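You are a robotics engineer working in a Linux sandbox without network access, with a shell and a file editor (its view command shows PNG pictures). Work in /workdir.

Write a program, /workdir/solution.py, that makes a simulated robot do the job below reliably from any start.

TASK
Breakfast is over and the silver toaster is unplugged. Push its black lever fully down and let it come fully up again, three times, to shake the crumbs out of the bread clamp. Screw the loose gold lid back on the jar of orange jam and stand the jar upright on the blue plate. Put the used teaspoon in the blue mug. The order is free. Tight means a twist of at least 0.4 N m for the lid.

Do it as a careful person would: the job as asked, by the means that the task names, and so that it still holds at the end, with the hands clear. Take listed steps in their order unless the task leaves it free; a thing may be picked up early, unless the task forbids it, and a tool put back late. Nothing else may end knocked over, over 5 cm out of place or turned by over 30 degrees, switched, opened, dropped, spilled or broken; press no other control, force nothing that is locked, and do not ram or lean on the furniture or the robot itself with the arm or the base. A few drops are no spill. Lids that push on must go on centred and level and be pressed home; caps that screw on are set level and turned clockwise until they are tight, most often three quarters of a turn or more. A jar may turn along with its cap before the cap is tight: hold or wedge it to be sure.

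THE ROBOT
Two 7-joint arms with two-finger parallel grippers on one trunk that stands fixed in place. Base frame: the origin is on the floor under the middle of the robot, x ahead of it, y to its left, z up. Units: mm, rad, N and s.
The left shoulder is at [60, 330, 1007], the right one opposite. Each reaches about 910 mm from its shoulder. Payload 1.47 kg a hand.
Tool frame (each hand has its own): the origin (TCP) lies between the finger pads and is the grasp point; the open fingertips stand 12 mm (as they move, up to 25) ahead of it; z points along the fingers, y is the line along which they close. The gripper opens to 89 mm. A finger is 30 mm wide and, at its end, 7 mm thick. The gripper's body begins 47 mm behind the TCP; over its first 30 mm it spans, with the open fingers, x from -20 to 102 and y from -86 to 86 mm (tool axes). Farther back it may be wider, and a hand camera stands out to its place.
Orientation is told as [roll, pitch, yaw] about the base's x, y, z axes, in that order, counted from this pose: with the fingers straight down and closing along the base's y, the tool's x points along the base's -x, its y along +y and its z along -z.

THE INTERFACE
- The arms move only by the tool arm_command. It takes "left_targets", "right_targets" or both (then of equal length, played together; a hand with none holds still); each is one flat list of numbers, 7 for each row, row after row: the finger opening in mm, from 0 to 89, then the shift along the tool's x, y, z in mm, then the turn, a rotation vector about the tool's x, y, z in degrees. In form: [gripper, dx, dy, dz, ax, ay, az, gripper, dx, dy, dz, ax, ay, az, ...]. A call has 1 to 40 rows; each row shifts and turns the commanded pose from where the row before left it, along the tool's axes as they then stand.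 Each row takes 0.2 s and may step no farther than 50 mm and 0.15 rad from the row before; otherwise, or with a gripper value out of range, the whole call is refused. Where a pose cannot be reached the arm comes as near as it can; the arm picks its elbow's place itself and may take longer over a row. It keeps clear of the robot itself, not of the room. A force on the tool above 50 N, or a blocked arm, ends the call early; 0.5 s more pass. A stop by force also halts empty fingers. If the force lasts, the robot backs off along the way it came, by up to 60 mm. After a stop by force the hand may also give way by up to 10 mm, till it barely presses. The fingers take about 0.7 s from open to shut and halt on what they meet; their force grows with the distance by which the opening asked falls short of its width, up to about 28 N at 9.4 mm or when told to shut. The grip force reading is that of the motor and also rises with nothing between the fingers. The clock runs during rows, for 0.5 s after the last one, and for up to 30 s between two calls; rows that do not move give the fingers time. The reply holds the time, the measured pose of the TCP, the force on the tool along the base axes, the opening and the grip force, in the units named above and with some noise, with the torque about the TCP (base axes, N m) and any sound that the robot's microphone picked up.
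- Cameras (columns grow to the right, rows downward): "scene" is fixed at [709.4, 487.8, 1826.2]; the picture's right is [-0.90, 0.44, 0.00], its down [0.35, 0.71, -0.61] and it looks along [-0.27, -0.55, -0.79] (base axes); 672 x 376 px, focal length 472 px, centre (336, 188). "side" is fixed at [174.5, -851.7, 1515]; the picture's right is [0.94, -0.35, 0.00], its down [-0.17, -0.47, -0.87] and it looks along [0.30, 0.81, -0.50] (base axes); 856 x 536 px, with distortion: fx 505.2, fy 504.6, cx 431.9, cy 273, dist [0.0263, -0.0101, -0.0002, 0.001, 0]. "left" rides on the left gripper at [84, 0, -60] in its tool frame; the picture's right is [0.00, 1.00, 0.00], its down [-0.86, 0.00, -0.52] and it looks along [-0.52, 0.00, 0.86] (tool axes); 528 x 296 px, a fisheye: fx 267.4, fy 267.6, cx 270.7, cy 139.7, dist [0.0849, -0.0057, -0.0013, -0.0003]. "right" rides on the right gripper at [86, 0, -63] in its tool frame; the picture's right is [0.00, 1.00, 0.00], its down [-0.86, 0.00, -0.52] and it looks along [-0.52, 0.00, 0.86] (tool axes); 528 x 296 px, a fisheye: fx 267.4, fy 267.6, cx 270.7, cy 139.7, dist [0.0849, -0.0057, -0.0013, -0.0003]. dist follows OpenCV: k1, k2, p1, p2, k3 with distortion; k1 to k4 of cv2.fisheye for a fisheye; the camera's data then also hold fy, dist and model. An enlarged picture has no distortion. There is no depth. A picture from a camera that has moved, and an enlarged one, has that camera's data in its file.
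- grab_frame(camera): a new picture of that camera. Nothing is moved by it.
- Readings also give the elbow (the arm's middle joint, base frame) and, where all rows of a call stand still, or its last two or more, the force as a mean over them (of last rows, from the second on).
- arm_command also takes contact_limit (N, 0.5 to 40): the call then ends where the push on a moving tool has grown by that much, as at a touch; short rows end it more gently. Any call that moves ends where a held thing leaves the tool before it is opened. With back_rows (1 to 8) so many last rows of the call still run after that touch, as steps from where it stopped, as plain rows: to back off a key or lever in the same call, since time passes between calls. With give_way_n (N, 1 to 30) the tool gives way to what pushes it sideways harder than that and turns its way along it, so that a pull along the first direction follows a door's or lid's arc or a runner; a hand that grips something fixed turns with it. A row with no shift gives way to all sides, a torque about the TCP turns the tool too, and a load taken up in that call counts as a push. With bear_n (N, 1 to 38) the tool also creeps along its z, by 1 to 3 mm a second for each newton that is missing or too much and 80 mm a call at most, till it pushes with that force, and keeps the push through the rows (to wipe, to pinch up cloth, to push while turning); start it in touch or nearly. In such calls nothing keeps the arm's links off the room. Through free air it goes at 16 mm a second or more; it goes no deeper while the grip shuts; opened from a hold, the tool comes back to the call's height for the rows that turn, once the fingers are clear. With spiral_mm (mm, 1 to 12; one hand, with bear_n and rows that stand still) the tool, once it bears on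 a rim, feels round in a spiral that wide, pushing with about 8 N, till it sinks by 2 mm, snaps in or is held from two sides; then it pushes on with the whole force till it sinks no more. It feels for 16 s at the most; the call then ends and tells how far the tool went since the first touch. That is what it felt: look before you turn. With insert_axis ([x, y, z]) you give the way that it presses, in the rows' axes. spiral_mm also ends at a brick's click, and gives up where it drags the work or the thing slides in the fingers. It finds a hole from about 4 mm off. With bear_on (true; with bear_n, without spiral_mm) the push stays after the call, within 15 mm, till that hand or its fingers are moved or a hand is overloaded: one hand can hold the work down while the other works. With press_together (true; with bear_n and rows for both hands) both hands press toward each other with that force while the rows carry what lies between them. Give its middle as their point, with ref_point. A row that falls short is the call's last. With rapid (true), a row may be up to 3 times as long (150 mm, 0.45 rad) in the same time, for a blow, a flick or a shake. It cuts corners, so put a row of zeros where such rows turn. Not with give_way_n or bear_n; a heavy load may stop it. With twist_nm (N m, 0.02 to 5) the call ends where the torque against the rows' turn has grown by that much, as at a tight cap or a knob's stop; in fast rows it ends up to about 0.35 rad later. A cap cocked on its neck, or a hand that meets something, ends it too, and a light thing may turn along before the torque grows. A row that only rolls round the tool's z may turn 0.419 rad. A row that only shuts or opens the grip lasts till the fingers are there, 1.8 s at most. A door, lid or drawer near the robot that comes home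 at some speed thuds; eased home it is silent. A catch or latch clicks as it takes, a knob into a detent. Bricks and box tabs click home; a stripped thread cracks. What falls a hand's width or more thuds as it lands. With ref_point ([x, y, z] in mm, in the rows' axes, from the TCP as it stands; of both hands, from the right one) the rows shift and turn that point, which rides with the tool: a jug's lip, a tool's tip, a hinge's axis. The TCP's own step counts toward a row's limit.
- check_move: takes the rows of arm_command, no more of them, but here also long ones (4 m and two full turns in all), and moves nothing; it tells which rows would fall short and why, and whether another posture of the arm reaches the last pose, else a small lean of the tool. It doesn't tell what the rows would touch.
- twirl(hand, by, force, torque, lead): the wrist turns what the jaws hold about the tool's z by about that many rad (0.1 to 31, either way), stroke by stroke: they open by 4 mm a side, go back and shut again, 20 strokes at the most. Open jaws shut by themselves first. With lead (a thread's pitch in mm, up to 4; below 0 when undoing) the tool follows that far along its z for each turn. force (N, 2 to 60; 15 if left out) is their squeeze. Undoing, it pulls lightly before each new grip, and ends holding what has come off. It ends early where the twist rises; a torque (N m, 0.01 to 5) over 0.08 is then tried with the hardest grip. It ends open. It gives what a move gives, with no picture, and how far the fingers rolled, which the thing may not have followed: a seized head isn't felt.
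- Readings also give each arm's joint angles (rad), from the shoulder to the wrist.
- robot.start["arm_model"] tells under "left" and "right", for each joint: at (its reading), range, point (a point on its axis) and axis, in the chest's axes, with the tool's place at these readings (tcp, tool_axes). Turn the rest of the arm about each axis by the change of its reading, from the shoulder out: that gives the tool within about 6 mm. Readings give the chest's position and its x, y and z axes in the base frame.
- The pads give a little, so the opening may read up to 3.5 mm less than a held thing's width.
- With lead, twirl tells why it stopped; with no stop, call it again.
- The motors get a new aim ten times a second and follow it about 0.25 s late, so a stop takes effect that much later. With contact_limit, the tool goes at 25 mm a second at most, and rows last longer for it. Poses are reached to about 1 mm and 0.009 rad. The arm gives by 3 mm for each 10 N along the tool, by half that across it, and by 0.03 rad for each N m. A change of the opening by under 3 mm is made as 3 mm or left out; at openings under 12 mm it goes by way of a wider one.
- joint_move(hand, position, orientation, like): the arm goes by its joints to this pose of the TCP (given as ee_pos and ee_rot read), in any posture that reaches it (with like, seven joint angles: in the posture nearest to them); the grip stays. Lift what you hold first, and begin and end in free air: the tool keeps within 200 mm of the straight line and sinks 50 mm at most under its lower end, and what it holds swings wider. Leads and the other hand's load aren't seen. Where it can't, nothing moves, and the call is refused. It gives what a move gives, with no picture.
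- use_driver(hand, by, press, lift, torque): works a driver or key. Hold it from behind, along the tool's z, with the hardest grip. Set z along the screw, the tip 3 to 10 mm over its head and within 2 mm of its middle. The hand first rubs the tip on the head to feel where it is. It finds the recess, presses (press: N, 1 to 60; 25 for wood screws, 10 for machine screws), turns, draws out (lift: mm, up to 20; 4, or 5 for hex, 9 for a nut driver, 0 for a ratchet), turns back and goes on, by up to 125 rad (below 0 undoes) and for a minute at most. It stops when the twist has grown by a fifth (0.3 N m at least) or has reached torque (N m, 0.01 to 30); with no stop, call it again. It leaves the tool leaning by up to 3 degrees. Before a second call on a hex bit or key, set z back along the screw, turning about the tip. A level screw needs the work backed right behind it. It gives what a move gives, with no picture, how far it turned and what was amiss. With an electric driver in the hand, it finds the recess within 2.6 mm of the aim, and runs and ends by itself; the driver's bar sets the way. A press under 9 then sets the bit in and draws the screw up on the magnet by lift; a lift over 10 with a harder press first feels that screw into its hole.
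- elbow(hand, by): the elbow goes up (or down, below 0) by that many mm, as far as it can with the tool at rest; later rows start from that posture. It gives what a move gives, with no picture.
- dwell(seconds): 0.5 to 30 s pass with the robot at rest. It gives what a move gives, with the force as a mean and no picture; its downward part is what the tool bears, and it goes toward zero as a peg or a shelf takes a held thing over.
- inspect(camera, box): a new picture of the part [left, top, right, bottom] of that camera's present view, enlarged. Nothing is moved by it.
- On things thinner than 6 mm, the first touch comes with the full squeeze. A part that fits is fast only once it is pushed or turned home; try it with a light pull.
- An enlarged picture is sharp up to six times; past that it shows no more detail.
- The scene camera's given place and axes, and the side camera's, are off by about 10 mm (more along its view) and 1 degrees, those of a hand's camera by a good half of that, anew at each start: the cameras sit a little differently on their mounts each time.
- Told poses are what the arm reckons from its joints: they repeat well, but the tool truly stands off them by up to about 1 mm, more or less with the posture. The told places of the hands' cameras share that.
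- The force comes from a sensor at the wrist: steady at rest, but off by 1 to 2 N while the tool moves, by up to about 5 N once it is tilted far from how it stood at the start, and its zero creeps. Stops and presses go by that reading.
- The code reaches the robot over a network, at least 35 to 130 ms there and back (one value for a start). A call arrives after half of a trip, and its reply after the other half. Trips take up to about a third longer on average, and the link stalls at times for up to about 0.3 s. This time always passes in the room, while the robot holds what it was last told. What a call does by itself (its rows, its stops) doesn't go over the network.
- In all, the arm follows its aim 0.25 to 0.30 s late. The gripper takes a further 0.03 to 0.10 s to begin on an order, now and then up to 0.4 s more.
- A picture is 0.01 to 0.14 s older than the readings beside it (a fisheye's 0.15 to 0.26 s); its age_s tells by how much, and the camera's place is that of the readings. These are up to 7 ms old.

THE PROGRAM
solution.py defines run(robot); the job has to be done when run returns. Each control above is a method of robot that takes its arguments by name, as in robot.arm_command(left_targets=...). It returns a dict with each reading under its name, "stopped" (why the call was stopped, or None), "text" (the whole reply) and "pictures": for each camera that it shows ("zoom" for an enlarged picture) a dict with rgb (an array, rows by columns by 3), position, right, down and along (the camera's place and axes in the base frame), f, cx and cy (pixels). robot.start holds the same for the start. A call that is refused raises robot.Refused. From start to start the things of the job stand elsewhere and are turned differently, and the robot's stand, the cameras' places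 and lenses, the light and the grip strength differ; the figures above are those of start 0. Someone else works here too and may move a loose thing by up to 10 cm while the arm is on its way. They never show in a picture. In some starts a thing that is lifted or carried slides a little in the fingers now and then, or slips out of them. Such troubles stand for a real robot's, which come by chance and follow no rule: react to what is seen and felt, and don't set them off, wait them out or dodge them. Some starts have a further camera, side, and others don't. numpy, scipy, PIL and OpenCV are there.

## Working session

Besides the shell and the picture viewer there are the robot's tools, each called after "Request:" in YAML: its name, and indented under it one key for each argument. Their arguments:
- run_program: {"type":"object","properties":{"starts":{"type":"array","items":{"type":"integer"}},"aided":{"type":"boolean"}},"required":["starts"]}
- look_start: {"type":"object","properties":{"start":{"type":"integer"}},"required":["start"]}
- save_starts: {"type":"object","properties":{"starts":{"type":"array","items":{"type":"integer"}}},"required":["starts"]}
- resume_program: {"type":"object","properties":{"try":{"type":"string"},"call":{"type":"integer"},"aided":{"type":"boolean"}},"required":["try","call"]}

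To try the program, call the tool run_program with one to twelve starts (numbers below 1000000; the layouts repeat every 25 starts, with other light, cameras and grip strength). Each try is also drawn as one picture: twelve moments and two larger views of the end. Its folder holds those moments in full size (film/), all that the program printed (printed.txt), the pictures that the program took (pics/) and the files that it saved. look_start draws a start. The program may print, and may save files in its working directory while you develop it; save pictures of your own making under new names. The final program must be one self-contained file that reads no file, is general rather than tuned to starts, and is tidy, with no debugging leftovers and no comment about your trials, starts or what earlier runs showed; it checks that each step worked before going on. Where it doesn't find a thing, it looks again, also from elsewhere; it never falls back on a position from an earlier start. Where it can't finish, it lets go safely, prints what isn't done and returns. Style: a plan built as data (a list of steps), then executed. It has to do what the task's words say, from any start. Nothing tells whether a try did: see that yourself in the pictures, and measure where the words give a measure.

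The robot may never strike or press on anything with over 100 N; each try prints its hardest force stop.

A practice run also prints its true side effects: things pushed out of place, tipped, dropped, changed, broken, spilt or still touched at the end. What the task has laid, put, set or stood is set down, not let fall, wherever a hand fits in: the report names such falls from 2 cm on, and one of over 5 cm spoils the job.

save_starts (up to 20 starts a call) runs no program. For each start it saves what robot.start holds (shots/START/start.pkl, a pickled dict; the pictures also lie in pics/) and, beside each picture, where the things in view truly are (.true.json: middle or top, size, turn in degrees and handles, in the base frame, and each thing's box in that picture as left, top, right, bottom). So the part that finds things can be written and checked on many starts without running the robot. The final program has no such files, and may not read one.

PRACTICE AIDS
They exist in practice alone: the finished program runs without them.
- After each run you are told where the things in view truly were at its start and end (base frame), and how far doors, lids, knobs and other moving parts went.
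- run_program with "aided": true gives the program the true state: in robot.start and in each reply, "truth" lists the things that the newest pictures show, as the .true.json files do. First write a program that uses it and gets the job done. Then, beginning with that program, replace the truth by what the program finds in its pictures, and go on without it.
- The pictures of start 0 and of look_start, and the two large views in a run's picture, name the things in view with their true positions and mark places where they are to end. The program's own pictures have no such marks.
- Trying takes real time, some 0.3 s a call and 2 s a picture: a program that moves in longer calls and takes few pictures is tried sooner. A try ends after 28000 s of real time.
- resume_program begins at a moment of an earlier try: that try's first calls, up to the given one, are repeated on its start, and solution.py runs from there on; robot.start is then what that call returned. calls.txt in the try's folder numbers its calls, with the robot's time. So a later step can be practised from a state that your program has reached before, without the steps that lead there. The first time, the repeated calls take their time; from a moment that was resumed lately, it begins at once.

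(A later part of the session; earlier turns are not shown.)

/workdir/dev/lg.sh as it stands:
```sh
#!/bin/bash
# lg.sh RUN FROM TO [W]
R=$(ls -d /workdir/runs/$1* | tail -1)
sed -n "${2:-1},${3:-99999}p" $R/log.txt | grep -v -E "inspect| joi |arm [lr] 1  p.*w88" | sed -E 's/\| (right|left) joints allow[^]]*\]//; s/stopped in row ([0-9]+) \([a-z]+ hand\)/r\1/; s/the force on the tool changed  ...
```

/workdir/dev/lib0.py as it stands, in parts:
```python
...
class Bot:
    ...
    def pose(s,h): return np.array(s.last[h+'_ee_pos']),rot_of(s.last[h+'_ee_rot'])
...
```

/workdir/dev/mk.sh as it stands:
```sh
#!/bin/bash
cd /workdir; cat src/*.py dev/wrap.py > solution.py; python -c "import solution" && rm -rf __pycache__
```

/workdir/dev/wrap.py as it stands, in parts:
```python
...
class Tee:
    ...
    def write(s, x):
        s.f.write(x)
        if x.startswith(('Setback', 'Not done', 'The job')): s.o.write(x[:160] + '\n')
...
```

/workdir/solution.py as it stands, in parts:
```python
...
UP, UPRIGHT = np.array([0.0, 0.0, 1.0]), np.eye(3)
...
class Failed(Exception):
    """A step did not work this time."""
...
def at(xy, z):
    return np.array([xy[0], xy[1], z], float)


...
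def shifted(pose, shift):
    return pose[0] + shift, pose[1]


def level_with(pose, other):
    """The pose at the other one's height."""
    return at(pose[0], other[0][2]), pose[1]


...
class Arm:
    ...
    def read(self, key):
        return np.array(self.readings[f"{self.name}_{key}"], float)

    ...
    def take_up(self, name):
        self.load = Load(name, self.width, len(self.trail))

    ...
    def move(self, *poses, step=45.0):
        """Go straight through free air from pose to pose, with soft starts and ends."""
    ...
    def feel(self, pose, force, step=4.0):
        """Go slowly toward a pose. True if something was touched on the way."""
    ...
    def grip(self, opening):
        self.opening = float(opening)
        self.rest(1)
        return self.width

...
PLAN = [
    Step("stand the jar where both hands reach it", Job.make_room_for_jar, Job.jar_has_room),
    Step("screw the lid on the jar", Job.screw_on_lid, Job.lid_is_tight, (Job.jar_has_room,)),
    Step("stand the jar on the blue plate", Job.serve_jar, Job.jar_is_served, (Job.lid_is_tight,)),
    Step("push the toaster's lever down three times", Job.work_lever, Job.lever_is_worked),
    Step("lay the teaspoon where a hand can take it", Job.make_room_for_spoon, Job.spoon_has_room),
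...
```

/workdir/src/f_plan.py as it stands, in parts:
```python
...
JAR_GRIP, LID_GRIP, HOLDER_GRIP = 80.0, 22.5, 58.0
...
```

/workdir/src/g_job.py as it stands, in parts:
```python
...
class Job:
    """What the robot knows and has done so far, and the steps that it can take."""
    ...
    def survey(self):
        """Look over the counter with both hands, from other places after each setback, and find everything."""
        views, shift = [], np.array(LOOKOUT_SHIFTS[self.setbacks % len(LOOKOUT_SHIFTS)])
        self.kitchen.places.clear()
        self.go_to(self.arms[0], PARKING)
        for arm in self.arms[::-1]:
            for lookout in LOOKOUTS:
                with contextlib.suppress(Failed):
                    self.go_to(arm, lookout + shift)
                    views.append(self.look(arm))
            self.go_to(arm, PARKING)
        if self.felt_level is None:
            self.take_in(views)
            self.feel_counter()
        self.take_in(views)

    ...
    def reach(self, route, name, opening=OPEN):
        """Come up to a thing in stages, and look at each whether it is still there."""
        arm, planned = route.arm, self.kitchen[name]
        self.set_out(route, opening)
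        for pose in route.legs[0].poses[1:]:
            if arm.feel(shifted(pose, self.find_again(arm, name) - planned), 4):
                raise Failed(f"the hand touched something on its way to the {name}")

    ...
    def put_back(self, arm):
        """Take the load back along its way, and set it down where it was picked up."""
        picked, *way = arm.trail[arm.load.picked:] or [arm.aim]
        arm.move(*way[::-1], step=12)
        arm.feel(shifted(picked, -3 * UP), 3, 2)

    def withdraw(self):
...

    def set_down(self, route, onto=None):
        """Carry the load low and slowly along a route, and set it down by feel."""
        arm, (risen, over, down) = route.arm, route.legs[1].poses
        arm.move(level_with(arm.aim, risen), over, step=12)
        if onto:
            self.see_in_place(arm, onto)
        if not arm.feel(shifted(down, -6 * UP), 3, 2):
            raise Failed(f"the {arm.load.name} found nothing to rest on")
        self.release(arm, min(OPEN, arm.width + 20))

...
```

View /workdir/dev/m.png

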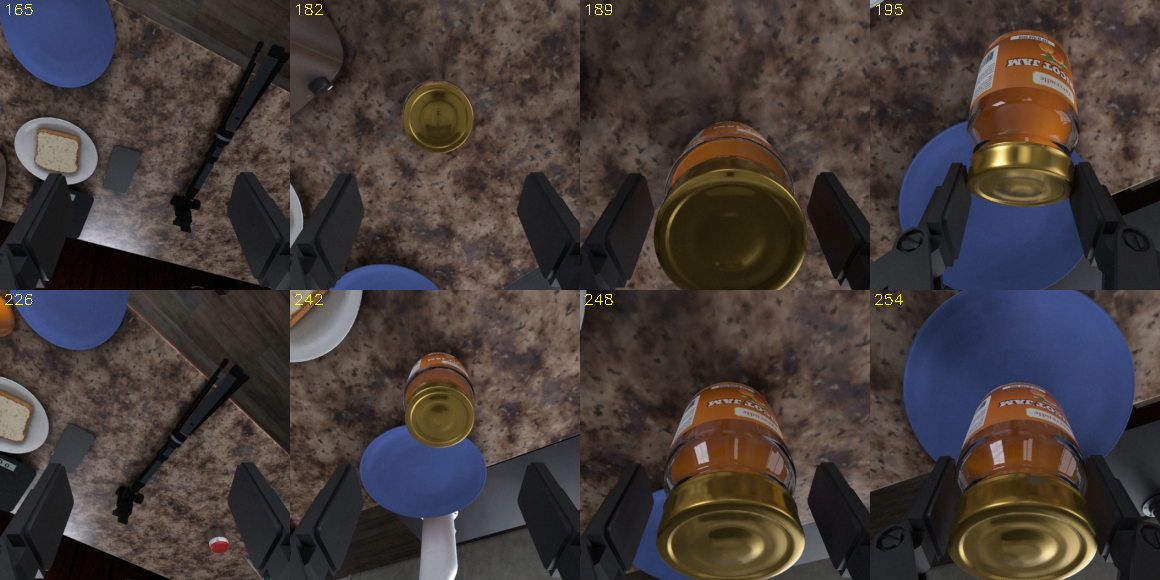

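```bash
cd /workdir; cp solution.py dev/solution_v2.py; rm -rf dev/src_v2; cp -r src dev/src_v2; cat > dev/t_slide.py <<'E'
import glob,re,numpy as np
rows=[]
for f in sorted(glob.glob('/workdir/runs/0[34]*/log.txt')):
    L=open(f).read().split('\n'); step=None
    for i,l in enumerate(L):
        if l.startswith('== STEP') and 'OK' not in l: step=l[8:]; got=None
        m=re.match(r'#(\d+) (\d+)s arm (.) (\d+) (\{.*\})? ?p\[(.*?)\] F\[(.*?)\] T\[(.*?)\] w([\d.]+)(.*)',l)
        if not m or not step or 'stand the jar' not in step: continue
        z=float(m[6].split(',')[2]); w=float(m[9])
        if got is None and 64<w<76 and m[4]=='1': got=(z,w)
        if got and got[1] and ('left the tool' in l or (m[5] and "'contact_limit': 3}" in m[5])):
            rows.append((f.split('/')[-2],'plate' if 'blue' in step else 'spot',round(z-got[0]-(6 if 'blue' in step else 0),1),got[1],w,'LEFT' if 'left the tool' in l else '')); got=(0,0)
print(len(rows)); print('widths',np.percentile([r[3] for r in rows],[0,5,50,95,100]))
for r in rows:
    if abs(r[2])>3.5 or r[5] or abs(r[3]-r[4])>1: print(r)
E
python dev/t_slide.py; dev/mk.sh
```

```text
46
widths [69.1 69.8 71.3 71.6 71.6]
('032_start102', 'plate', 3.9, 71.6, 71.2, '')
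('032_start103', 'plate', 28.4, 71.5, 60.8, 'LEFT')
('033_start100', 'plate', -10.0, 71.3, 88.9, '')
('034_start100', 'plate', -10.2, 71.3, 88.9, '')
('034_start100', 'plate', 42.3, 69.8, 88.9, '')
('034_start100', 'plate', -9.0, 71.3, 88.9, '')
('037_start103', 'plate', -9.7, 70.8, 70.8, '')
('038_start102', 'plate', -5.5, 71.2, 71.2, '')
('039_start105', 'plate', -9.3, 69.5, 69.5, '')
('040_start100', 'plate', -6.1, 69.8, 69.8, '')
('040_start100', 'plate', 39.0, 71.6, 71.6, '')
('041_start100', 'plate', 22.3, 70.6, 69.8, '')
('041_start100', 'plate', 34.3, 69.1, 69.1, '')
('046_start54', 'plate', 5.5, 71.5, 71.5, '')
```

Request:
run_program:
  starts: [1027]
  aided: true

```text
start 1027: the program ran to its end; ended at 722 s after 398 calls; force stops 0; side effects: none; picture: runs/051_start1027/film.png
truly, at the start (base frame, mm): toaster lever middle [831.0, 20.0, 1041.0], slid to -0.0 (shut 0.0, open 76.0); apricot jam jar middle [617.0, -96.0, 966.0], turned 20.0 degrees; side plate top [415.0, 163.0, 921.0], turned -13.0 degrees; teaspoon middle [462.0, -287.0, 922.0], turned 91.0 degrees; mug blue top [466.0, -477.0, 922.0], turned -139.0 degrees; third tripod leg middle [355.0, 535.0, 958.0], turned to 2.7 degrees (shut 0.0, open 52.0); first tripod leg middle [354.0, 565.0, 930.0], turned to 7.7 degrees (shut 0.0, open 52.0); second tripod leg middle [358.0, 522.0, 928.0], turned to 2.2 degrees (shut 0.0, open 52.0); phone tripod middle [541.0, 560.0, 948.0], turned 97.0 degrees; tripod extension middle [590.0, 565.0, 951.0], slid to 0.0 (shut 0.0, open 150.0); tripod thumb screw middle [678.0, 604.0, 956.0], turned to 0.0 degrees (shut 0.0, open 120.0); phone clamp jaw middle [714.0, 580.0, 991.0], slid to -0.0 (shut 0.0, open 28.0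); lid middle [450.0, -30.0, 922.0], turned -90.0 degrees; mug middle [452.0, -489.0, 962.0], turned -139.0 degrees; tripod head middle [703.0, 578.0, 947.0], turned to 85.0 degrees (shut 0.0, open 85.0)
truly, at the end (base frame, mm): toaster lever middle [831.0, 20.0, 1041.0], slid to -0.0 (shut 0.0, open 76.0); apricot jam jar middle [417.0, 165.0, 973.0], turned 53.0 degrees; side plate top [415.0, 163.0, 921.0], turned -13.0 degrees; teaspoon middle [471.0, -486.0, 981.0], turned 130.0 degrees; mug blue top [466.0, -476.0, 922.0], turned -139.0 degrees; third tripod leg middle [355.0, 535.0, 958.0], turned to 2.7 degrees (shut 0.0, open 52.0); mug middle [453.0, -488.0, 962.0], turned -139.0 degrees; second tripod leg middle [358.0, 522.0, 928.0], turned to 2.2 degrees (shut 0.0, open 52.0); first tripod leg middle [354.0, 565.0, 930.0], turned to 7.7 degrees (shut 0.0, open 52.0); lid middle [417.0, 165.0, 1021.0], turned 29.0 degrees; phone tripod middle [541.0, 560.0, 948.0], turned 97.0 degrees
truly, parts that move: toaster lever slides from 0 (shut) to 76 (open) mm: -0 at the start, -0 to 76 on the way, -0 at the end; third tripod leg turns from 0 (shut) to 52 (open) degrees: 2.7 at the start, 2.7 to 2.7 on the way, 2.7 at the end; first tripod leg turns from 0 (shut) to 52 (open) degrees: 7.7 at the start, 7.7 to 7.7 on the way, 7.7 at the end; second tripod leg turns from 0 (shut) to 52 (open) degrees: 2.2 at the start, 2.2 to 2.2 on the way, 2.2 at the end; tripod extension slides from 0 (shut) to 150 (open) mm: 0 at the start, 0 to 0 on the way, 0 at the end; tripod thumb screw turns from 0 (shut) to 120 (open) degrees: 0 at the start, 0 to 0 on the way, 0 at the end; phone clamp jaw slides from 0 (shut) to 28 (open) mm: -0 at the start, -0 to -0 on the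 way, -0 at the end; tripod head turns from 0 (shut) to 85 (open) degrees: 85 at the start, 85 to 85 on the way, 85 at the end
Setback: the fingers missed the spoon
The job is done.
```

```bash
cd /workdir; dev/lg.sh 051_start1027 1 9999 150 | awk '/STEP stand the jar on the blue/{p=1} p{print} /STEP OK/{if(p)exit}'; echo; dev/lg.sh 032_start103 1 9999 190 | grep -B5 -A3 "left the tool" | head -24; echo;  dev/lg.sh 051_start1027 1 9999 130 | grep -B14 "missed the spoon"
```

```text
== STEP stand the jar on the blue plate
#150 287s arm r 4  p[581.4,-110.7,1098.5] F[0.7,0.2,0.4] T[-0.03,0.1,0.0] w88.8  
== near lid [615.8,-96.6,1006.9] err [-1.2,-0.6]
#153 291s arm r 14 {'contact_limit': 4} p[597.4,-103.5,1046.7] F[0.8,0.2,0.3] T[-0.02,0.13,0.01] w88.8  
== near lid [615.5,-96.3,1006.9] err [-1.5,-0.3]
#156 296s arm r 14 {'contact_limit': 4} p[614.6,-96.0,995.3] F[0.5,0.3,0.2] T[-0.05,0.06,0.01] w88.8  
== inplace lid 0.85
#159 298s arm r 1  p[615.2,-96.8,995.6] F[1.4,-1.3,0.7] T[-0.07,0.09,0.0] w71.5  
#160 300s arm r 5  p[615.1,-96.2,1028.5] F[0.6,0.4,-4.2] T[-0.07,0.1,0.0] w71.5  
#161 308s arm r 40  p[419.1,158.8,1028.0] F[0.7,0.2,-4.2] T[-0.04,0.1,0.01] w71.5  
#162 310s arm r 4  p[415.3,163.9,1028.4] F[0.8,0.3,-4.3] T[-0.07,0.13,0.03] w71.5  
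#163 311s arm r 1  p[415.4,163.8,1028.3] F[0.7,0.2,-4.3] T[-0.05,0.13,0.04] w71.5  
== inplace plate 0.47
#165 314s arm r 17 {'contact_limit': 3} p[415.4,163.1,1001.6] F[0.5,0.1,-2.0] T[-0.03,0.11,0.02] w71.5 STOP r16: touch
== STEP OK

== near lid [464.5,135.6,1006.5] err [0.5,1.6]
#154 300s arm l 14 {'contact_limit': 4} p[464.3,136.0,995.3] F[0.0,-0.4,-0.2] T[0.06,-0.01,0.01] w88.8  
== inplace lid 0.7
#157 303s arm l 1  p[464.3,135.6,996.0] F[-0.6,-1.2,0.9] T[0.07,0.02,-0.01] w71.5  
#158 304s arm l 5  p[464.2,136.0,1028.5] F[0.3,-0.6,-4.8] T[0.09,0.03,0.0] w71.5  
#159 308s arm l 24  p[479.9,240.3,1030.4] F[0.8,-1.3,0.2] T[-0.03,0.07,0.01] w60.8 STOP r14: the held thing left the tool
Setback: the left arm was stopped: r14: the held thing left the tool
#162 311s arm l 2  p[479.4,240.7,1084.8] F[0.2,-0.4,-0.4] T[0.06,0.03,0.01] w88.8  
#163 312s arm l 4  p[479.5,240.2,1189.6] F[0.1,-0.2,0.0] T[0.02,0.02,0.02] w88.8  
== SURVEY level 914.5 bowl 78 handle 180

== STEP put the teaspoon in the blue mug
#278 525s arm r 1  p[300.1,-430.0,1280.1] F[0.2,0.2,0.2] T[-0.03,0.02,0.01] w34.0  
#280 528s arm r 5  p[461.5,-324.7,1052.5] F[0.2,0.5,0.1] T[-0.09,0.03,0.01] w34.0  
#281 529s arm r 1  p[461.6,-324.8,1052.7] F[0.5,0.2,0.1] T[-0.05,0.07,0.01] w34.0  
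== near spoon [461.6,-285.6,914.9] err [-0.4,1.4]
#283 533s arm r 14 {'contact_limit': 4} p[461.7,-316.7,998.5] F[0.5,0.2,0.3] T[-0.03,0.07,0.0] w34.0  
#284 534s arm r 1  p[461.9,-316.6,998.4] F[0.2,0.3,0.2] T[-0.06,0.03,0.01] w34.0  
== near spoon [461.6,-285.6,914.9] err [-0.4,1.4]
#286 537s arm r 14 {'contact_limit': 4} p[461.7,-309.1,943.8] F[0.3,0.3,0.3] T[-0.07,0.05,0.01] w34.0  
#287 538s arm r 1  p[461.7,-309.0,947.4] F[0.3,0.3,0.1] T[-0.05,0.04,0.0] w34.0  
#288 539s arm r 1  p[461.8,-309.1,947.3] F[0.4,0.2,0.0] T[-0.04,0.07,0.01] w22.1  
#289 541s arm r 7 {'contact_limit': 3} p[461.7,-309.4,942.3] F[0.2,0.4,0.7] T[-0.06,0.07,0.0] w22.1 STOP r6: touch
#290 542s arm r 1  p[462.1,-309.1,943.4] F[0.6,0.2,0.2] T[-0.04,0.09,0.01] w22.1  
#291 543s arm r 1  p[462.1,-309.1,943.5] F[0.6,0.4,0.2] T[-0.08,0.1,0.01] w0.0  
Setback: the fingers missed the spoon
```

```bash
cd /workdir; dev/lg.sh 051_start1027 1 9999 130 | grep -A200 "missed the spoon" | grep -E "spoon|SURVEY|w[0-9]\.[0-9]" | head -12; cat dev/lib0.py > solution.py; cat >> solution.py <<'E'
def run(robot):
    b=Bot(robot); b.grip['right']=58; b.show=lambda h: None
    p,R=b.pose('right'); goal=np.array([415.,163.,p[2]]); u=(goal-p)/np.linalg.norm(goal-p)
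    def go(q,**kw):
        r=b.go('right',q,**kw); print(kw.get('contact_limit'),'t',r['t'],r['right_ee_pos'],r['right_force'],r['right_ft_torque'],r['right_width'],'STOP' if r['stopped'] else '')
    go(p+[0,0,33],step=7)
    for lim in (1.0,1.0,1.5,1.5):
        go(goal+[0,0,33],step=9,contact_limit=lim); go(p+[0,0,33],step=9,contact_limit=lim)
    go(p+[0,0,33],step=9); go(p+[0,0,14],step=7)
    for lim in (1.0,1.5,2.0):
        q=b.pose('right')[0]; q=p+u*((q-p)@u+ (210 if lim==1.0 else 20))+[0,0,14]
        go(q,step=6,contact_limit=lim)
E
```

```text
Setback: the fingers missed the spoon
#293 544s arm r 1  p[461.9,-309.1,942.1] F[0.4,0.3,0.1] T[-0.06,0.05,0.01] w0.0  
#294 545s arm r 1  p[461.9,-309.2,946.6] F[0.3,0.4,-0.1] T[-0.06,0.05,0.01] w0.0  
#295 546s arm r 1  p[462.0,-309.1,943.5] F[0.5,0.3,0.2] T[-0.06,0.08,0.01] w0.0  
#296 547s arm r 2  p[461.4,-316.8,998.2] F[0.5,0.2,-0.3] T[-0.04,0.06,0.0] w0.0  
#297 548s arm r 2  p[461.9,-325.2,1051.9] F[0.4,0.1,-0.1] T[-0.04,0.05,0.01] w0.0  
#298 550s arm r 5  p[461.3,-324.7,1189.4] F[0.7,-0.1,0.0] T[0.01,0.09,0.0] w0.0  
== SURVEY level 914.9 bowl 94 handle 222 lean None true [0.0,0.0,1.0]
==     spoon [395.2,-350.8,914.9] err [-0.8,0.2]
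== STEP put the teaspoon in the blue mug
== near spoon [395.4,-350.8,914.9] err [-0.6,0.2]
== near spoon [395.3,-350.8,914.9] err [-0.7,0.2]
```

Request:
resume_program:
  try: "051_start1027"
  call: 159
  aided: true

```text
start 1027: the program ran to its end; ended at 399 s after 14 calls; force stops 0; side effects: jam jar is still touched; picture: runs/052_start1027/film.png
truly, at the start (base frame, mm): toaster lever middle [831.0, 20.0, 1041.0], slid to -0.0 (shut 0.0, open 76.0); apricot jam jar middle [617.0, -96.0, 966.0], turned 20.0 degrees; side plate top [415.0, 163.0, 921.0], turned -13.0 degrees; teaspoon middle [462.0, -287.0, 922.0], turned 91.0 degrees; mug blue top [466.0, -477.0, 922.0], turned -139.0 degrees; third tripod leg middle [355.0, 535.0, 958.0], turned to 2.7 degrees (shut 0.0, open 52.0); first tripod leg middle [354.0, 565.0, 930.0], turned to 7.7 degrees (shut 0.0, open 52.0); second tripod leg middle [358.0, 522.0, 928.0], turned to 2.2 degrees (shut 0.0, open 52.0); phone tripod middle [541.0, 560.0, 948.0], turned 97.0 degrees; tripod extension middle [590.0, 565.0, 951.0], slid to 0.0 (shut 0.0, open 150.0); tripod thumb screw middle [678.0, 604.0, 956.0], turned to 0.0 degrees (shut 0.0, open 120.0); phone clamp jaw middle [714.0, 580.0, 991.0], slid to -0.0 (shut 0.0, open 28.0); lid middle [450.0, -30.0, 922.0], turned -90.0 degrees; mug middle [452.0, -489.0, 962.0], turned -139.0 degrees; tripod head middle [703.0, 578.0, 947.0], turned to 85.0 degrees (shut 0.0, open 85.0)
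truly, at the end (base frame, mm): toaster lever middle [831.0, 20.0, 1041.0], slid to -0.0 (shut 0.0, open 76.0); apricot jam jar middle [495.0, 62.0, 975.0], turned 13.0 degrees; side plate top [409.0, 172.0, 921.0], turned -12.0 degrees; teaspoon middle [462.0, -287.0, 922.0], turned 91.0 degrees; mug blue top [466.0, -477.0, 922.0], turned -139.0 degrees; lid middle [495.0, 61.0, 1023.0], turned -12.0 degrees; side plate middle [409.0, 172.0, 925.0], turned -12.0 degrees; toaster cancel button middle [725.0, 50.0, 953.0], slid to -0.0 (shut 0.0, open 2.0); toaster browning dial middle [722.0, -10.0, 953.0], turned to 100.0 degrees (shut 0.0, open 250.0); slice of bread middle [683.0, 214.0, 928.0]; side plate middle [684.0, 215.0, 925.0], turned -90.0 degrees; third tripod leg middle [355.0, 535.0, 958.0], turned to 2.7 degrees (shut 0.0, open 52.0); kitchen scale tare button middle [821.0, 207.0, 934.0], slid to -0.0 (shut 0.0, open 2.0); second tripod leg middle [358.0, 522.0, 928.0], turned to 2.2 degrees (shut 0.0, open 52.0); toaster middle [862.0, 20.0, 1010.0], turned -90.0 degrees; first tripod leg middle [354.0, 565.0, 930.0], turned to 7.7 degrees (shut 0.0, open 52.0)
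truly, parts that move: toaster lever slides from 0 (shut) to 76 (open) mm: -0 at the start, -0 to -0 on the way, -0 at the end; third tripod leg turns from 0 (shut) to 52 (open) degrees: 2.7 at the start, 2.7 to 2.7 on the way, 2.7 at the end; first tripod leg turns from 0 (shut) to 52 (open) degrees: 7.7 at the start, 7.7 to 7.7 on the way, 7.7 at the end; second tripod leg turns from 0 (shut) to 52 (open) degrees: 2.2 at the start, 2.2 to 2.2 on the way, 2.2 at the end; tripod extension slides from 0 (shut) to 150 (open) mm: 0 at the start, 0 to 0 on the way, 0 at the end; tripod thumb screw turns from 0 (shut) to 120 (open) degrees: 0 at the start, 0 to 0 on the way, 0 at the end; phone clamp jaw slides from 0 (shut) to 28 (open) mm: -0 at the start, -0 to -0 on the way, -0 at the end; tripod head turns from 0 (shut) to 85 (open) degrees: 85 at the start, 85 to 85 on the way, 85 at the end
None t 299.6 [614.7, -96.5, 1027.6] [0.6, 0.4, -4.3] [-0.08, 0.1, -0.01] 71.5 
1.0 t 313.6 [414.5, 165.1, 1029.2] [0.8, 0.2, -4.7] [-0.04, 0.11, 0.02] 71.5 
1.0 t 327.6 [614.9, -96.6, 1028.0] [0.5, 0.2, -4.4] [-0.05, 0.08, 0.01] 71.5 
1.0 t 333.3 [542.4, -3.6, 1027.9] [0.4, 0.3, -4.5] [-0.05, 0.06, 0.0] 71.5 STOP
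1.0 t 338.7 [615.2, -97.4, 1029.0] [0.6, 0.4, -4.4] [-0.07, 0.08, -0.01] 71.5 
1.5 t 352.6 [411.5, 162.3, 1028.4] [0.8, 0.2, -4.4] [-0.03, 0.12, 0.02] 71.5 
1.5 t 366.6 [615.1, -97.1, 1028.8] [0.7, 0.6, -4.3] [-0.08, 0.12, 0.0] 71.5 
1.5 t 376.4 [483.6, 74.1, 1029.0] [0.5, 0.5, -4.3] [-0.09, 0.12, 0.0] 70.8 STOP
1.5 t 385.6 [616.6, -96.5, 1029.3] [0.4, 0.5, -4.3] [-0.08, 0.07, 0.0] 70.8 
None t 386.5 [615.4, -97.0, 1028.8] [0.7, 0.3, -3.9] [-0.07, 0.13, 0.0] 70.8 
None t 387.8 [615.1, -96.9, 1008.8] [0.7, 0.4, -4.2] [-0.07, 0.12, 0.01] 70.8 
1.0 t 396.4 [497.0, 55.6, 1008.9] [0.7, 0.7, -4.0] [-0.1, 0.12, -0.01] 70.8 STOP
1.5 t 397.5 [495.8, 57.5, 1008.7] [0.7, 0.7, -4.3] [-0.12, 0.11, 0.0] 70.8 STOP
2.0 t 398.7 [492.9, 61.1, 1008.7] [0.6, 0.6, -4.1] [-0.1, 0.1, -0.03] 70.8 STOP
```

```bash
cd /workdir; python - <<'E'
p='src/g_job.py'; s=open(p).read()
def sub(old,new):
    global s
    assert s.count(old)==1,old
    s=s.replace(old,new)
sub('''    def set_down(self, route, onto=None):
        """Carry the load low and slowly along a route, and set it down by feel."""
        arm, (risen, over, down) = route.arm, route.legs[1].poses
        arm.move(level_with(arm.aim, risen), over, step=12)
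''','''    def carry(self, arm, over):
        """Go across by feel. A load that has slid down in the fingers may touch something; then go on higher up."""
        for rise in range(0, 60, 6):
            higher = shifted(over, rise * UP)
            arm.move(level_with(arm.aim, higher), step=12)
            if not arm.feel(higher, 1.5):
                return
        raise Failed(f"the {arm.load.name} keeps touching something on its way")

    def set_down(self, route, onto=None):
        """Carry the load low and slowly along a route, and set it down by feel."""
        arm, (_, over, down) = route.arm, route.legs[1].poses
        self.carry(arm, over)
''')
sub('''        """Take the load back along its way, and set it down where it was picked up."""
        picked, *way = arm.trail[arm.load.picked:] or [arm.aim]
        arm.move(*way[::-1], step=12)
        arm.feel(shifted(picked, -3 * UP), 3, 2)
''','''        """Take the load back along its way and set it down there; lower it on the spot if it has nearly slid out."""
        if arm.has_load:
            picked, *way = arm.trail[arm.load.picked:] or [arm.aim]
            arm.move(*way[::-1], step=12)
            arm.feel(shifted(picked, -3 * UP), 3, 2)
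        elif arm.width > arm.opening + 1:
            arm.feel((at(arm.aim[0], self.kitchen.level + JAR_GRIP), arm.aim[1]), 3, 2)
''')
sub('''                with contextlib.suppress(Failed):
                    if arm.has_load:
                        self.put_back(arm)
''','''                with contextlib.suppress(Failed):
                    self.put_back(arm)
''')
open(p,'w').write(s)
E
grep -n "across = " -A5 src/f_plan.py | head -8; grep -n "Leg(\[shifted(grasp, way)" src/f_plan.py
cat > dev/force_slide.py <<'E'
del PLAN[3:]
_take_jar = Job.take_jar
def take_jar(self, route):
    """first serve: grip as if the jar had slid down"""
    if not self.lid_tightened or getattr(self, 'slid', False): return _take_jar(self, route)
    self.slid = True; arm = route.arm
    by = (15, 28, 29, 16)[int(self.kitchen['plate'][1] * 10) % 4]; print('Setback: (forced slide)', by)
    self.reach(route, 'lid'); arm.move(shifted(arm.aim, by * UP)); arm.grip(58); arm.take_up('jar'); arm.load.width = 71.5
Job.take_jar = take_jar
E
cat src/*.py dev/force_slide.py dev/wrap.py > solution.py; python -c "import solution"; rm -rf __pycache__
```

```text
131:        shift, across = at(place, old[2]) - old, heading(kitchen.bowl_bearing + 90)
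132-        return old + (shift @ across) * across if fit > 0.48 and np.linalg.norm(shift) < 15 else None
133-    ways = [heading(bearing(kitchen.jar_lean[:, 2]) + 90)] if kitchen.leans(name) else UPRIGHT[:2]
134-    shift, fit = climb(lambda shift: kitchen.fit(view, name, old + shift @ ways),
135-                       np.zeros(len(ways)), (6, 3, 1.5, 0.7, 0.3))
136-    return old + shift @ ways if fit > 0.35 else None
--
260:            across = [(at(pos, kitchen.level + JAR_GRIP + lift), rot) for pos, rot in (grasp, release)]
392:            Leg([shifted(grasp, way) for way in (lift * UP, lift * UP + shift, shift)], with_spoon, ("spoon",))])
```

Request:
run_program:
  starts: [227,235,236,229]
  aided: true

```text
start 227: the program ran to its end; ended at 467 s after 255 calls; force stops 0; side effects: none; picture: runs/053_start227/film.png
truly, at the start (base frame, mm): toaster lever middle [831.0, 20.0, 1041.0], slid to -0.0 (shut 0.0, open 76.0); apricot jam jar middle [617.0, -96.0, 966.0], turned 20.0 degrees; side plate top [415.0, 163.0, 921.0], turned -13.0 degrees; teaspoon middle [462.0, -287.0, 922.0], turned 91.0 degrees; mug blue top [466.0, -477.0, 922.0], turned -139.0 degrees; third tripod leg middle [355.0, 535.0, 958.0], turned to 2.7 degrees (shut 0.0, open 52.0); first tripod leg middle [354.0, 565.0, 930.0], turned to 7.7 degrees (shut 0.0, open 52.0); second tripod leg middle [358.0, 522.0, 928.0], turned to 2.2 degrees (shut 0.0, open 52.0); phone tripod middle [541.0, 560.0, 948.0], turned 97.0 degrees; tripod extension middle [590.0, 565.0, 951.0], slid to 0.0 (shut 0.0, open 150.0); tripod thumb screw middle [678.0, 604.0, 956.0], turned to 0.0 degrees (shut 0.0, open 120.0); phone clamp jaw middle [714.0, 580.0, 991.0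], slid to -0.0 (shut 0.0, open 28.0); tripod head middle [703.0, 578.0, 947.0], turned to 85.0 degrees (shut 0.0, open 85.0); lid middle [450.0, -30.0, 922.0], turned -90.0 degrees
truly, at the end (base frame, mm): toaster lever middle [831.0, 20.0, 1041.0], slid to -0.0 (shut 0.0, open 76.0); apricot jam jar middle [412.0, 166.0, 973.0], turned 46.0 degrees; side plate top [412.0, 167.0, 921.0], turned -14.0 degrees; teaspoon middle [462.0, -287.0, 922.0], turned 91.0 degrees; mug blue top [466.0, -477.0, 922.0], turned -139.0 degrees; third tripod leg middle [355.0, 535.0, 958.0], turned to 2.7 degrees (shut 0.0, open 52.0); mug middle [452.0, -489.0, 962.0], turned -139.0 degrees; second tripod leg middle [358.0, 522.0, 928.0], turned to 2.2 degrees (shut 0.0, open 52.0); first tripod leg middle [354.0, 565.0, 930.0], turned to 7.7 degrees (shut 0.0, open 52.0); lid middle [412.0, 166.0, 1021.0], turned 37.0 degrees; phone tripod middle [541.0, 560.0, 948.0], turned 97.0 degrees
truly, parts that move: toaster lever slides from 0 (shut) to 76 (open) mm: -0 at the start, -0 to -0 on the way, -0 at the end; third tripod leg turns from 0 (shut) to 52 (open) degrees: 2.7 at the start, 2.7 to 2.7 on the way, 2.7 at the end; first tripod leg turns from 0 (shut) to 52 (open) degrees: 7.7 at the start, 7.7 to 7.7 on the way, 7.7 at the end; second tripod leg turns from 0 (shut) to 52 (open) degrees: 2.2 at the start, 2.2 to 2.2 on the way, 2.2 at the end; tripod extension slides from 0 (shut) to 150 (open) mm: 0 at the start, 0 to 0 on the way, 0 at the end; tripod thumb screw turns from 0 (shut) to 120 (open) degrees: 0 at the start, 0 to 0 on the way, 0 at the end; phone clamp jaw slides from 0 (shut) to 28 (open) mm: -0 at the start, -0 to -0 on the way, -0 at the end;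 tripod head turns from 0 (shut) to 85 (open) degrees: 85 at the start, 85 to 85 on the way, 85 at the end
Setback: (forced slide)
Setback: the jar slipped out of the fingers
The job is done.

start 235: the program ran to its end; ended at 471 s after 252 calls; force stops 0; side effects: none; picture: runs/053_start235/film.png
truly, at the start (base frame, mm): toaster lever middle [831.0, 20.0, 1041.0], slid to -0.0 (shut 0.0, open 76.0); apricot jam jar middle [572.0, -194.0, 966.0], turned 45.0 degrees; side plate top [432.0, 200.0, 921.0], turned 86.0 degrees; teaspoon middle [700.0, -189.0, 922.0], turned 130.0 degrees; mug blue top [608.0, -378.0, 922.0], turned 60.0 degrees; lid middle [450.0, -30.0, 922.0], turned -90.0 degrees; side plate middle [432.0, 200.0, 925.0], turned 86.0 degrees
truly, at the end (base frame, mm): toaster lever middle [831.0, 20.0, 1041.0], slid to -0.0 (shut 0.0, open 76.0); apricot jam jar middle [433.0, 203.0, 973.0], turned 85.0 degrees; side plate top [431.0, 203.0, 921.0], turned 86.0 degrees; teaspoon middle [700.0, -189.0, 922.0], turned 130.0 degrees; mug blue top [608.0, -378.0, 922.0], turned 60.0 degrees; third tripod leg middle [355.0, 535.0, 958.0], turned to 2.7 degrees (shut 0.0, open 52.0); lid middle [433.0, 203.0, 1021.0], turned 52.0 degrees; second tripod leg middle [358.0, 522.0, 928.0], turned to 2.2 degrees (shut 0.0, open 52.0); first tripod leg middle [354.0, 565.0, 930.0], turned to 7.7 degrees (shut 0.0, open 52.0); phone tripod middle [541.0, 560.0, 948.0], turned 97.0 degrees; side plate middle [431.0, 203.0, 925.0], turned 86.0 degrees
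truly, parts that move: toaster lever slides from 0 (shut) to 76 (open) mm: -0 at the start, -0 to -0 on the way, -0 at the end; third tripod leg turns from 0 (shut) to 52 (open) degrees: 2.7 at the start, 2.7 to 2.7 on the way, 2.7 at the end; second tripod leg turns from 0 (shut) to 52 (open) degrees: 2.2 at the start, 2.2 to 2.2 on the way, 2.2 at the end; first tripod leg turns from 0 (shut) to 52 (open) degrees: 7.7 at the start, 7.7 to 7.7 on the way, 7.7 at the end; toaster browning dial turns from 0 (shut) to 250 (open) degrees: 100 at the start, 100 to 100 on the way, 100 at the end; kettle switch turns from 0 (shut) to 14 (open) degrees: 0 at the start, 0 to 0 on the way, 0 at the end; kettle lid turns from 0 (shut) to 82 (open) degrees: -0 at the start, -0 to -0 on the way, -0 at the end; toaster cancel button slides from 0 (shut) to 2 (open) mm: -0 at the start, -0 to -0 on the way, -0 at the end
Setback: (forced slide)
Setback: the jar slipped out of the fingers
The job is done.

start 236: the program ran to its end; ended at 458 s after 256 calls; force stops 0; side effects: none; picture: runs/053_start236/film.png
truly, at the start (base frame, mm): toaster lever middle [831.0, 120.0, 1041.0], slid to -0.0 (shut 0.0, open 76.0); apricot jam jar middle [572.0, 82.0, 966.0], turned 135.0 degrees; side plate top [439.0, 290.0, 921.0], turned 105.0 degrees; teaspoon middle [614.0, -160.0, 922.0], turned -62.0 degrees; mug blue top [756.0, -186.0, 922.0], turned 173.0 degrees; lid middle [450.0, 70.0, 922.0], turned -90.0 degrees; side plate middle [439.0, 290.0, 925.0], turned 105.0 degrees
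truly, at the end (base frame, mm): toaster lever middle [831.0, 120.0, 1041.0], slid to -0.0 (shut 0.0, open 76.0); apricot jam jar middle [440.0, 288.0, 973.0], turned 155.0 degrees; side plate top [439.0, 290.0, 921.0], turned 105.0 degrees; teaspoon middle [614.0, -160.0, 922.0], turned -62.0 degrees; mug blue top [756.0, -186.0, 922.0], turned 173.0 degrees; lid middle [440.0, 288.0, 1021.0], turned -179.0 degrees; third tripod leg middle [355.0, 635.0, 958.0], turned to 2.7 degrees (shut 0.0, open 52.0); second tripod leg middle [358.0, 622.0, 928.0], turned to 2.2 degrees (shut 0.0, open 52.0); side plate middle [439.0, 290.0, 925.0], turned 105.0 degrees; first tripod leg middle [354.0, 665.0, 930.0], turned to 7.7 degrees (shut 0.0, open 52.0)
truly, parts that move: toaster lever slides from 0 (shut) to 76 (open) mm: -0 at the start, -0 to -0 on the way, -0 at the end; third tripod leg turns from 0 (shut) to 52 (open) degrees: 2.7 at the start, 2.7 to 2.7 on the way, 2.7 at the end; second tripod leg turns from 0 (shut) to 52 (open) degrees: 2.2 at the start, 2.2 to 2.2 on the way, 2.2 at the end; first tripod leg turns from 0 (shut) to 52 (open) degrees: 7.7 at the start, 7.7 to 7.7 on the way, 7.7 at the end; kettle switch turns from 0 (shut) to 14 (open) degrees: 0 at the start, 0 to 0 on the way, 0 at the end; kettle lid turns from 0 (shut) to 82 (open) degrees: -0 at the start, -0 to -0 on the way, -0 at the end; toaster browning dial turns from 0 (shut) to 250 (open) degrees: 100 at the start, 100 to 100 on the way, 100 at the end; toaster cancel button slides from 0 (shut) to 2 (open) mm: -0 at the start, -0 to -0 on the way, -0 at the end
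Setback: (forced slide)
Setback: the jar slipped out of the fingers
The job is done.

start 229: the program ran to its end; ended at 474 s after 257 calls; force stops 0; side effects: none; picture: runs/053_start229/film.png
truly, at the start (base frame, mm): toaster lever middle [831.0, 120.0, 1041.0], slid to -0.0 (shut 0.0, open 76.0); apricot jam jar middle [556.0, -75.0, 966.0], turned -38.0 degrees; side plate top [421.0, 359.0, 921.0], turned -83.0 degrees; teaspoon middle [468.0, -240.0, 922.0], turned 147.0 degrees; mug blue top [738.0, -223.0, 922.0], turned -89.0 degrees; lid middle [450.0, 70.0, 922.0], turned -90.0 degrees; side plate middle [421.0, 359.0, 925.0], turned -83.0 degrees
truly, at the end (base frame, mm): toaster lever middle [831.0, 120.0, 1041.0], slid to -0.0 (shut 0.0, open 76.0); apricot jam jar middle [421.0, 371.0, 973.0], turned 13.0 degrees; side plate top [418.0, 370.0, 921.0], turned -83.0 degrees; teaspoon middle [468.0, -240.0, 922.0], turned 147.0 degrees; mug blue top [738.0, -223.0, 922.0], turned -89.0 degrees; lid middle [421.0, 371.0, 1021.0], turned 63.0 degrees; side plate middle [418.0, 370.0, 925.0], turned -83.0 degrees; third tripod leg middle [355.0, 635.0, 958.0], turned to 2.7 degrees (shut 0.0, open 52.0); second tripod leg middle [358.0, 622.0, 928.0], turned to 2.2 degrees (shut 0.0, open 52.0); first tripod leg middle [354.0, 665.0, 930.0], turned to 7.7 degrees (shut 0.0, open 52.0)
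truly, parts that move: toaster lever slides from 0 (shut) to 76 (open) mm: -0 at the start, -0 to -0 on the way, -0 at the end; third tripod leg turns from 0 (shut) to 52 (open) degrees: 2.7 at the start, 2.7 to 2.7 on the way, 2.7 at the end; second tripod leg turns from 0 (shut) to 52 (open) degrees: 2.2 at the start, 2.2 to 2.2 on the way, 2.2 at the end; first tripod leg turns from 0 (shut) to 52 (open) degrees: 7.7 at the start, 7.7 to 7.7 on the way, 7.7 at the end; kettle switch turns from 0 (shut) to 14 (open) degrees: 0 at the start, 0 to 0 on the way, 0 at the end; kettle lid turns from 0 (shut) to 82 (open) degrees: -0 at the start, -0 to -0 on the way, -0 at the end; toaster browning dial turns from 0 (shut) to 250 (open) degrees: 100 at the start, 100 to 100 on the way, 100 at the end; toaster cancel button slides from 0 (shut) to 2 (open) mm: -0 at the start, -0 to -0 on the way, -0 at the end
Setback: (forced slide)
Setback: the jar slipped out of the fingers
The job is done.
```

```bash
cd /workdir; for s in 227 235 236 229; do echo "-- $s"; dev/lg.sh 053_start$s 1 9999 135 | awk '/forced slide/{p=1} p{print} /SURVEY/{if(p)exit}' | grep -v -E "near|SURVEY|'contact_limit': 4" | head -9; done; cat src/*.py > solution.py; python -c "import solution"; rm -rf __pycache__; awk 'length>120' solution.py | wc -l; diff dev/solution_v2.py solution.py
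```

```text
-- 227
Setback: (forced slide) 16
#151 286s arm r 4  p[581.7,-111.0,1104.5] F[-0.3,-0.4,-0.1] T[0.06,-0.05,0.01] w88.7  
#159 297s arm r 1  p[617.6,-96.9,1012.8] F[-0.3,-0.7,2.1] T[0.08,-0.02,0.03] w64.4  
#160 299s arm r 3  p[617.4,-96.9,1028.5] F[-0.5,-0.3,-5.1] T[0.03,-0.08,0.0] w60.5  
#161 308s arm r 39 {'contact_limit': 1.5} p[497.9,56.3,1028.3] F[-0.5,0.0,-5.0] T[0.01,-0.07,0.01] w60.5 STOP r25: touch
Setback: the jar slipped out of the fingers
#163 311s arm r 17 {'contact_limit': 3} p[498.1,56.0,1018.8] F[-0.2,-0.6,-3.1] T[0.08,-0.04,0.01] w60.5 STOP r7: touch
#165 313s arm r 2  p[497.6,55.7,1073.4] F[-0.4,-0.4,-0.7] T[0.06,-0.05,0.01] w88.7  
#166 315s arm r 6  p[438.2,1.6,1189.2] F[-0.3,-0.2,-0.3] T[0.03,-0.05,0.01] w88.7  
-- 235
Setback: (forced slide) 16
#148 286s arm r 4  p[534.2,-205.2,1098.2] F[-0.1,0.1,-0.7] T[0.0,-0.04,-0.01] w88.7  
#156 297s arm r 1  p[570.3,-194.7,1013.4] F[-2.7,0.5,2.7] T[0.06,0.02,-0.01] w64.4  
#157 299s arm r 3  p[570.5,-195.7,1028.2] F[0.0,-0.1,-5.1] T[0.04,0.0,0.0] w60.4  
#158 312s arm r 39 {'contact_limit': 1.5} p[475.9,72.6,1028.2] F[0.0,-0.1,-4.8] T[0.02,0.0,0.0] w60.4 STOP r28: touch
Setback: the jar slipped out of the fingers
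#160 315s arm r 17 {'contact_limit': 3} p[476.8,72.5,1018.9] F[0.2,0.3,-2.9] T[0.02,-0.04,0.0] w60.4 STOP r8: touch
#162 317s arm r 2  p[462.6,59.7,1070.2] F[0.0,-0.4,-0.7] T[0.09,-0.03,0.0] w88.7  
#163 319s arm r 5  p[462.5,59.2,1189.5] F[-0.2,-0.2,-0.4] T[0.06,-0.04,-0.02] w88.7  
-- 236
Setback: (forced slide) 29
#152 289s arm l 4  p[573.1,80.4,1104.0] F[0.5,0.4,0.5] T[-0.05,0.08,0.01] w88.8  
#159 298s arm l 2  p[571.9,81.1,1023.8] F[0.0,-0.1,0.1] T[0.03,0.0,0.0] w88.8  
#160 300s arm l 1  p[572.6,81.8,1024.4] F[0.3,0.8,0.5] T[-0.01,-0.01,-0.01] w60.8  
#161 300s arm l 1  p[571.9,81.6,1026.0] F[-0.1,0.1,-4.5] T[-0.02,0.0,-0.01] w60.8  
#162 302s arm l 39 {'contact_limit': 1.5} p[560.4,101.4,1028.7] F[0.2,0.0,-3.9] T[0.0,0.03,0.01] w60.8 STOP r5: touch
Setback: the jar slipped out of the fingers
#164 305s arm l 18 {'contact_limit': 3} p[559.8,101.1,1024.7] F[0.0,0.3,-2.3] T[-0.04,0.01,0.0] w60.8 STOP r5: touch
#166 307s arm l 2  p[559.7,100.8,1079.2] F[0.1,-0.2,0.6] T[0.03,0.01,0.01] w88.8  
-- 229
Setback: (forced slide) 28
#152 291s arm l 4  p[523.4,-53.8,1098.5] F[0.0,0.3,0.0] T[-0.05,-0.02,0.01] w88.9  
#160 302s arm l 1  p[552.7,-77.1,1024.2] F[1.9,1.2,2.3] T[0.08,-0.08,0.03] w60.5  
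#161 303s arm l 1  p[551.8,-78.7,1025.0] F[0.5,-0.2,-4.4] T[0.03,0.02,0.02] w60.5  
#162 304s arm l 1  p[552.7,-75.3,1030.5] F[0.0,0.3,-4.6] T[-0.03,0.01,0.01] w60.5  
#163 318s arm l 39 {'contact_limit': 1.5} p[459.0,236.2,1030.2] F[0.0,0.5,-4.7] T[-0.03,-0.03,0.01] w60.5 STOP r29: touch
Setback: the jar slipped out of the fingers
#165 320s arm l 18 {'contact_limit': 3} p[459.1,235.5,1025.2] F[0.4,0.1,-2.6] T[-0.04,0.0,0.03] w60.5 STOP r5: touch
#167 323s arm l 2  p[439.3,237.9,1077.2] F[0.1,0.5,-0.2] T[-0.04,0.0,0.01] w88.9  
0
1246,1249c1246,1252
<         """Take the load back along its way, and set it down where it was picked up."""
<         picked, *way = arm.trail[arm.load.picked:] or [arm.aim]
<         arm.move(*way[::-1], step=12)
<         arm.feel(shifted(picked, -3 * UP), 3, 2)
---
>         """Take the load back along its way and set it down there; lower it on the spot if it has nearly slid out."""
>         if arm.has_load:
>             picked, *way = arm.trail[arm.load.picked:] or [arm.aim]
>             arm.move(*way[::-1], step=12)
>             arm.feel(shifted(picked, -3 * UP), 3, 2)
>         elif arm.width > arm.opening + 1:
>             arm.feel((at(arm.aim[0], self.kitchen.level + JAR_GRIP), arm.aim[1]), 3, 2)
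1257,1258c1260
<                     if arm.has_load:
<                         self.put_back(arm)
---
>                     self.put_back(arm)
1284a1287,1295
>     def carry(self, arm, over):
>         """Go across by feel. A load that has slid down in the fingers may touch something; then go on higher up."""
>         for rise in range(0, 60, 6):
>             higher = shifted(over, rise * UP)
>             arm.move(level_with(arm.aim, higher), step=12)
>             if not arm.feel(higher, 1.5):
>                 return
>         raise Failed(f"the {arm.load.name} keeps touching something on its way")
> 
1287,1288c1298,1299
<         arm, (risen, over, down) = route.arm, route.legs[1].poses
<         arm.move(level_with(arm.aim, risen), over, step=12)
---
>         arm, (_, over, down) = route.arm, route.legs[1].poses
>         self.carry(arm, over)
```

```bash
cd /workdir; cat dev/force_drop.py; echo ----; cat dev/force_jar.py; grep -l "lean \[" runs/04*/log.txt runs/03*/log.txt | head; tail -n +1 runs/04[01]_start10[05]/printed.txt | cut -c1-120 | head -24
```

```text
del PLAN[:4]
TRIES = 7
_rng = np.random.default_rng()
_drop = dict(left=3, at=None)
_take_up, _play = Arm.take_up, Arm.play
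def take_up2(self, name):
    _take_up(self, name); _drop['at'] = _rng.uniform(30, 520) if _drop['left'] else None; _drop['went'] = 0
def play2(self, poses, **options):
    if not (self.load and _drop['at']) or options: return _play(self, poses, **options)
    last = self.aim
    for i, p in enumerate(poses):
        _drop['went'] += np.linalg.norm(p[0] - last[0]) + 40 * np.linalg.norm(turn_between(last[1], p[1])); last = p
        if _drop['went'] > _drop['at']:
            rows = []
            for k, (pos, rot) in enumerate(poses[:i + 2]):
                rows += [self.opening if k < i else 22., *(self.aim[1].T @ (pos - self.aim[0])), *np.degrees(turn_between(self.aim[1], rot))]
                self.aim = pos, rot
            self.readings.update(self.robot.arm_command(**{f"{self.name}_targets": [float(x) for x in rows]}))
            _drop['at'] = None; _drop['left'] -= 1; self.opening = 0.; _play(self, [self.aim] * 3); self.aim = self.pose
            return f"FORCED DROP at {self.pos}"
    return _play(self, poses)
Arm.take_up, Arm.play = take_up2, play2
_survey = Job.survey
def survey2(self):
    _survey(self); t = TRUTH.get('teaspoon'); print(' '.join(map(str, ('Setback-no: spoon', t['centre'], t['yaw'], 'found' if 'spoon' in self.kitchen.places else 'NOT FOUND'))))
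Job.survey = survey2
----

PLAN[:] = PLAN[2:3]
TRIES = 9
_rng = np.random.default_rng()
_left = list(FORCED)
_init, _set_down = Job.__init__, Job.set_down
def init2(self, robot):
    _init(self, robot); self.lid_tightened = True
def set_down2(self, route, onto=None):
    if not _left: return _set_down(self, route, onto)
    kind = _left.pop(0); arm, (risen, over, down) = route.arm, route.legs[1].poses
    arm.move(level_with(arm.aim, risen), over, step=12)
    back = bearing(np.array([480, 0, 0]) - over[0]) + _rng.uniform(-35, 35)
    d = _rng.uniform(*kind[:2]); pos = over[0] + d * heading(back); rot = over[1]
    if len(kind) > 2:
        y = rot[:, 1]; rot = max((turn(s * np.radians(kind[2]) * y) @ rot for s in (1, -1)), key=lambda r: -r[2, 2] + _rng.uniform(0, 0.2))
    arm.move((pos, rot), step=12)
    arm.grip(89); arm.rest(5); arm.load.width = 200
    raise Failed(f"FORCED DROP {kind} at d={d:.0f}")
Job.__init__, Job.set_down = init2, set_down2
_survey = Job.survey
def survey2(self):
    _survey(self); k = self.kitchen
    print(' '.join(map(str, ('Setback-no: lean', None if k.jar_lean is None else k.jar_lean[:, 2].round(2).tolist(), 'true', ((_true('lid') - _true('jar')) / 48).round(2).tolist(), 'jar', _true('jar').round().tolist(), 'd', round(gap(_true('jar'), _true('plate')))))))
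Job.survey = survey2
runs/040_start100/log.txt
runs/041_start100/log.txt
runs/043_start157/log.txt
runs/034_start100/log.txt
runs/035_start101/log.txt
runs/036_start104/log.txt
runs/037_start103/log.txt
runs/038_start102/log.txt
runs/039_start105/log.txt
==> runs/040_start100/printed.txt <==
Setback-no: lean [0.12, 0.99, 0.04] true [0.12, 0.98, 0.0] jar [464.0, 193.0, 957.0] d 13
Setback: the lid is not seen where it was
Setback-no: lean [0.13, 0.99, 0.02] true [0.12, 0.98, 0.0] jar [464.0, 193.0, 957.0] d 13
Setback: the plate is not seen where it was
Setback-no: lean [0.12, 0.99, 0.03] true [0.12, 1.0, 0.0] jar [454.0, 193.0, 957.0] d 20
Setback-no: lean None true [0.0, 0.0, 1.0] jar [468.0, 208.0, 973.0] d 4
The job is done.

==> runs/041_start100/printed.txt <==
Setback-no: lean [0.43, -0.9, 0.01] true [0.44, -0.9, 0.0] jar [552.0, 25.0, 951.0] d 199
Setback: the lid is not seen where it was
Setback-no: lean [0.42, -0.9, 0.1] true [0.44, -0.9, 0.0] jar [552.0, 25.0, 951.0] d 199
Setback: the plate is not seen where it was
Setback-no: lean [0.51, -0.86, 0.04] true [0.5, -0.85, 0.0] jar [566.0, -5.0, 951.0] d 232
Setback: the lid is not seen where it was
Setback-no: lean [0.51, -0.86, 0.06] true [0.5, -0.85, 0.0] jar [566.0, -5.0, 951.0] d 232
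Setback-no: lean None true [0.0, 0.0, 1.0] jar [466.0, 205.0, 973.0] d 2
The job is done.
```

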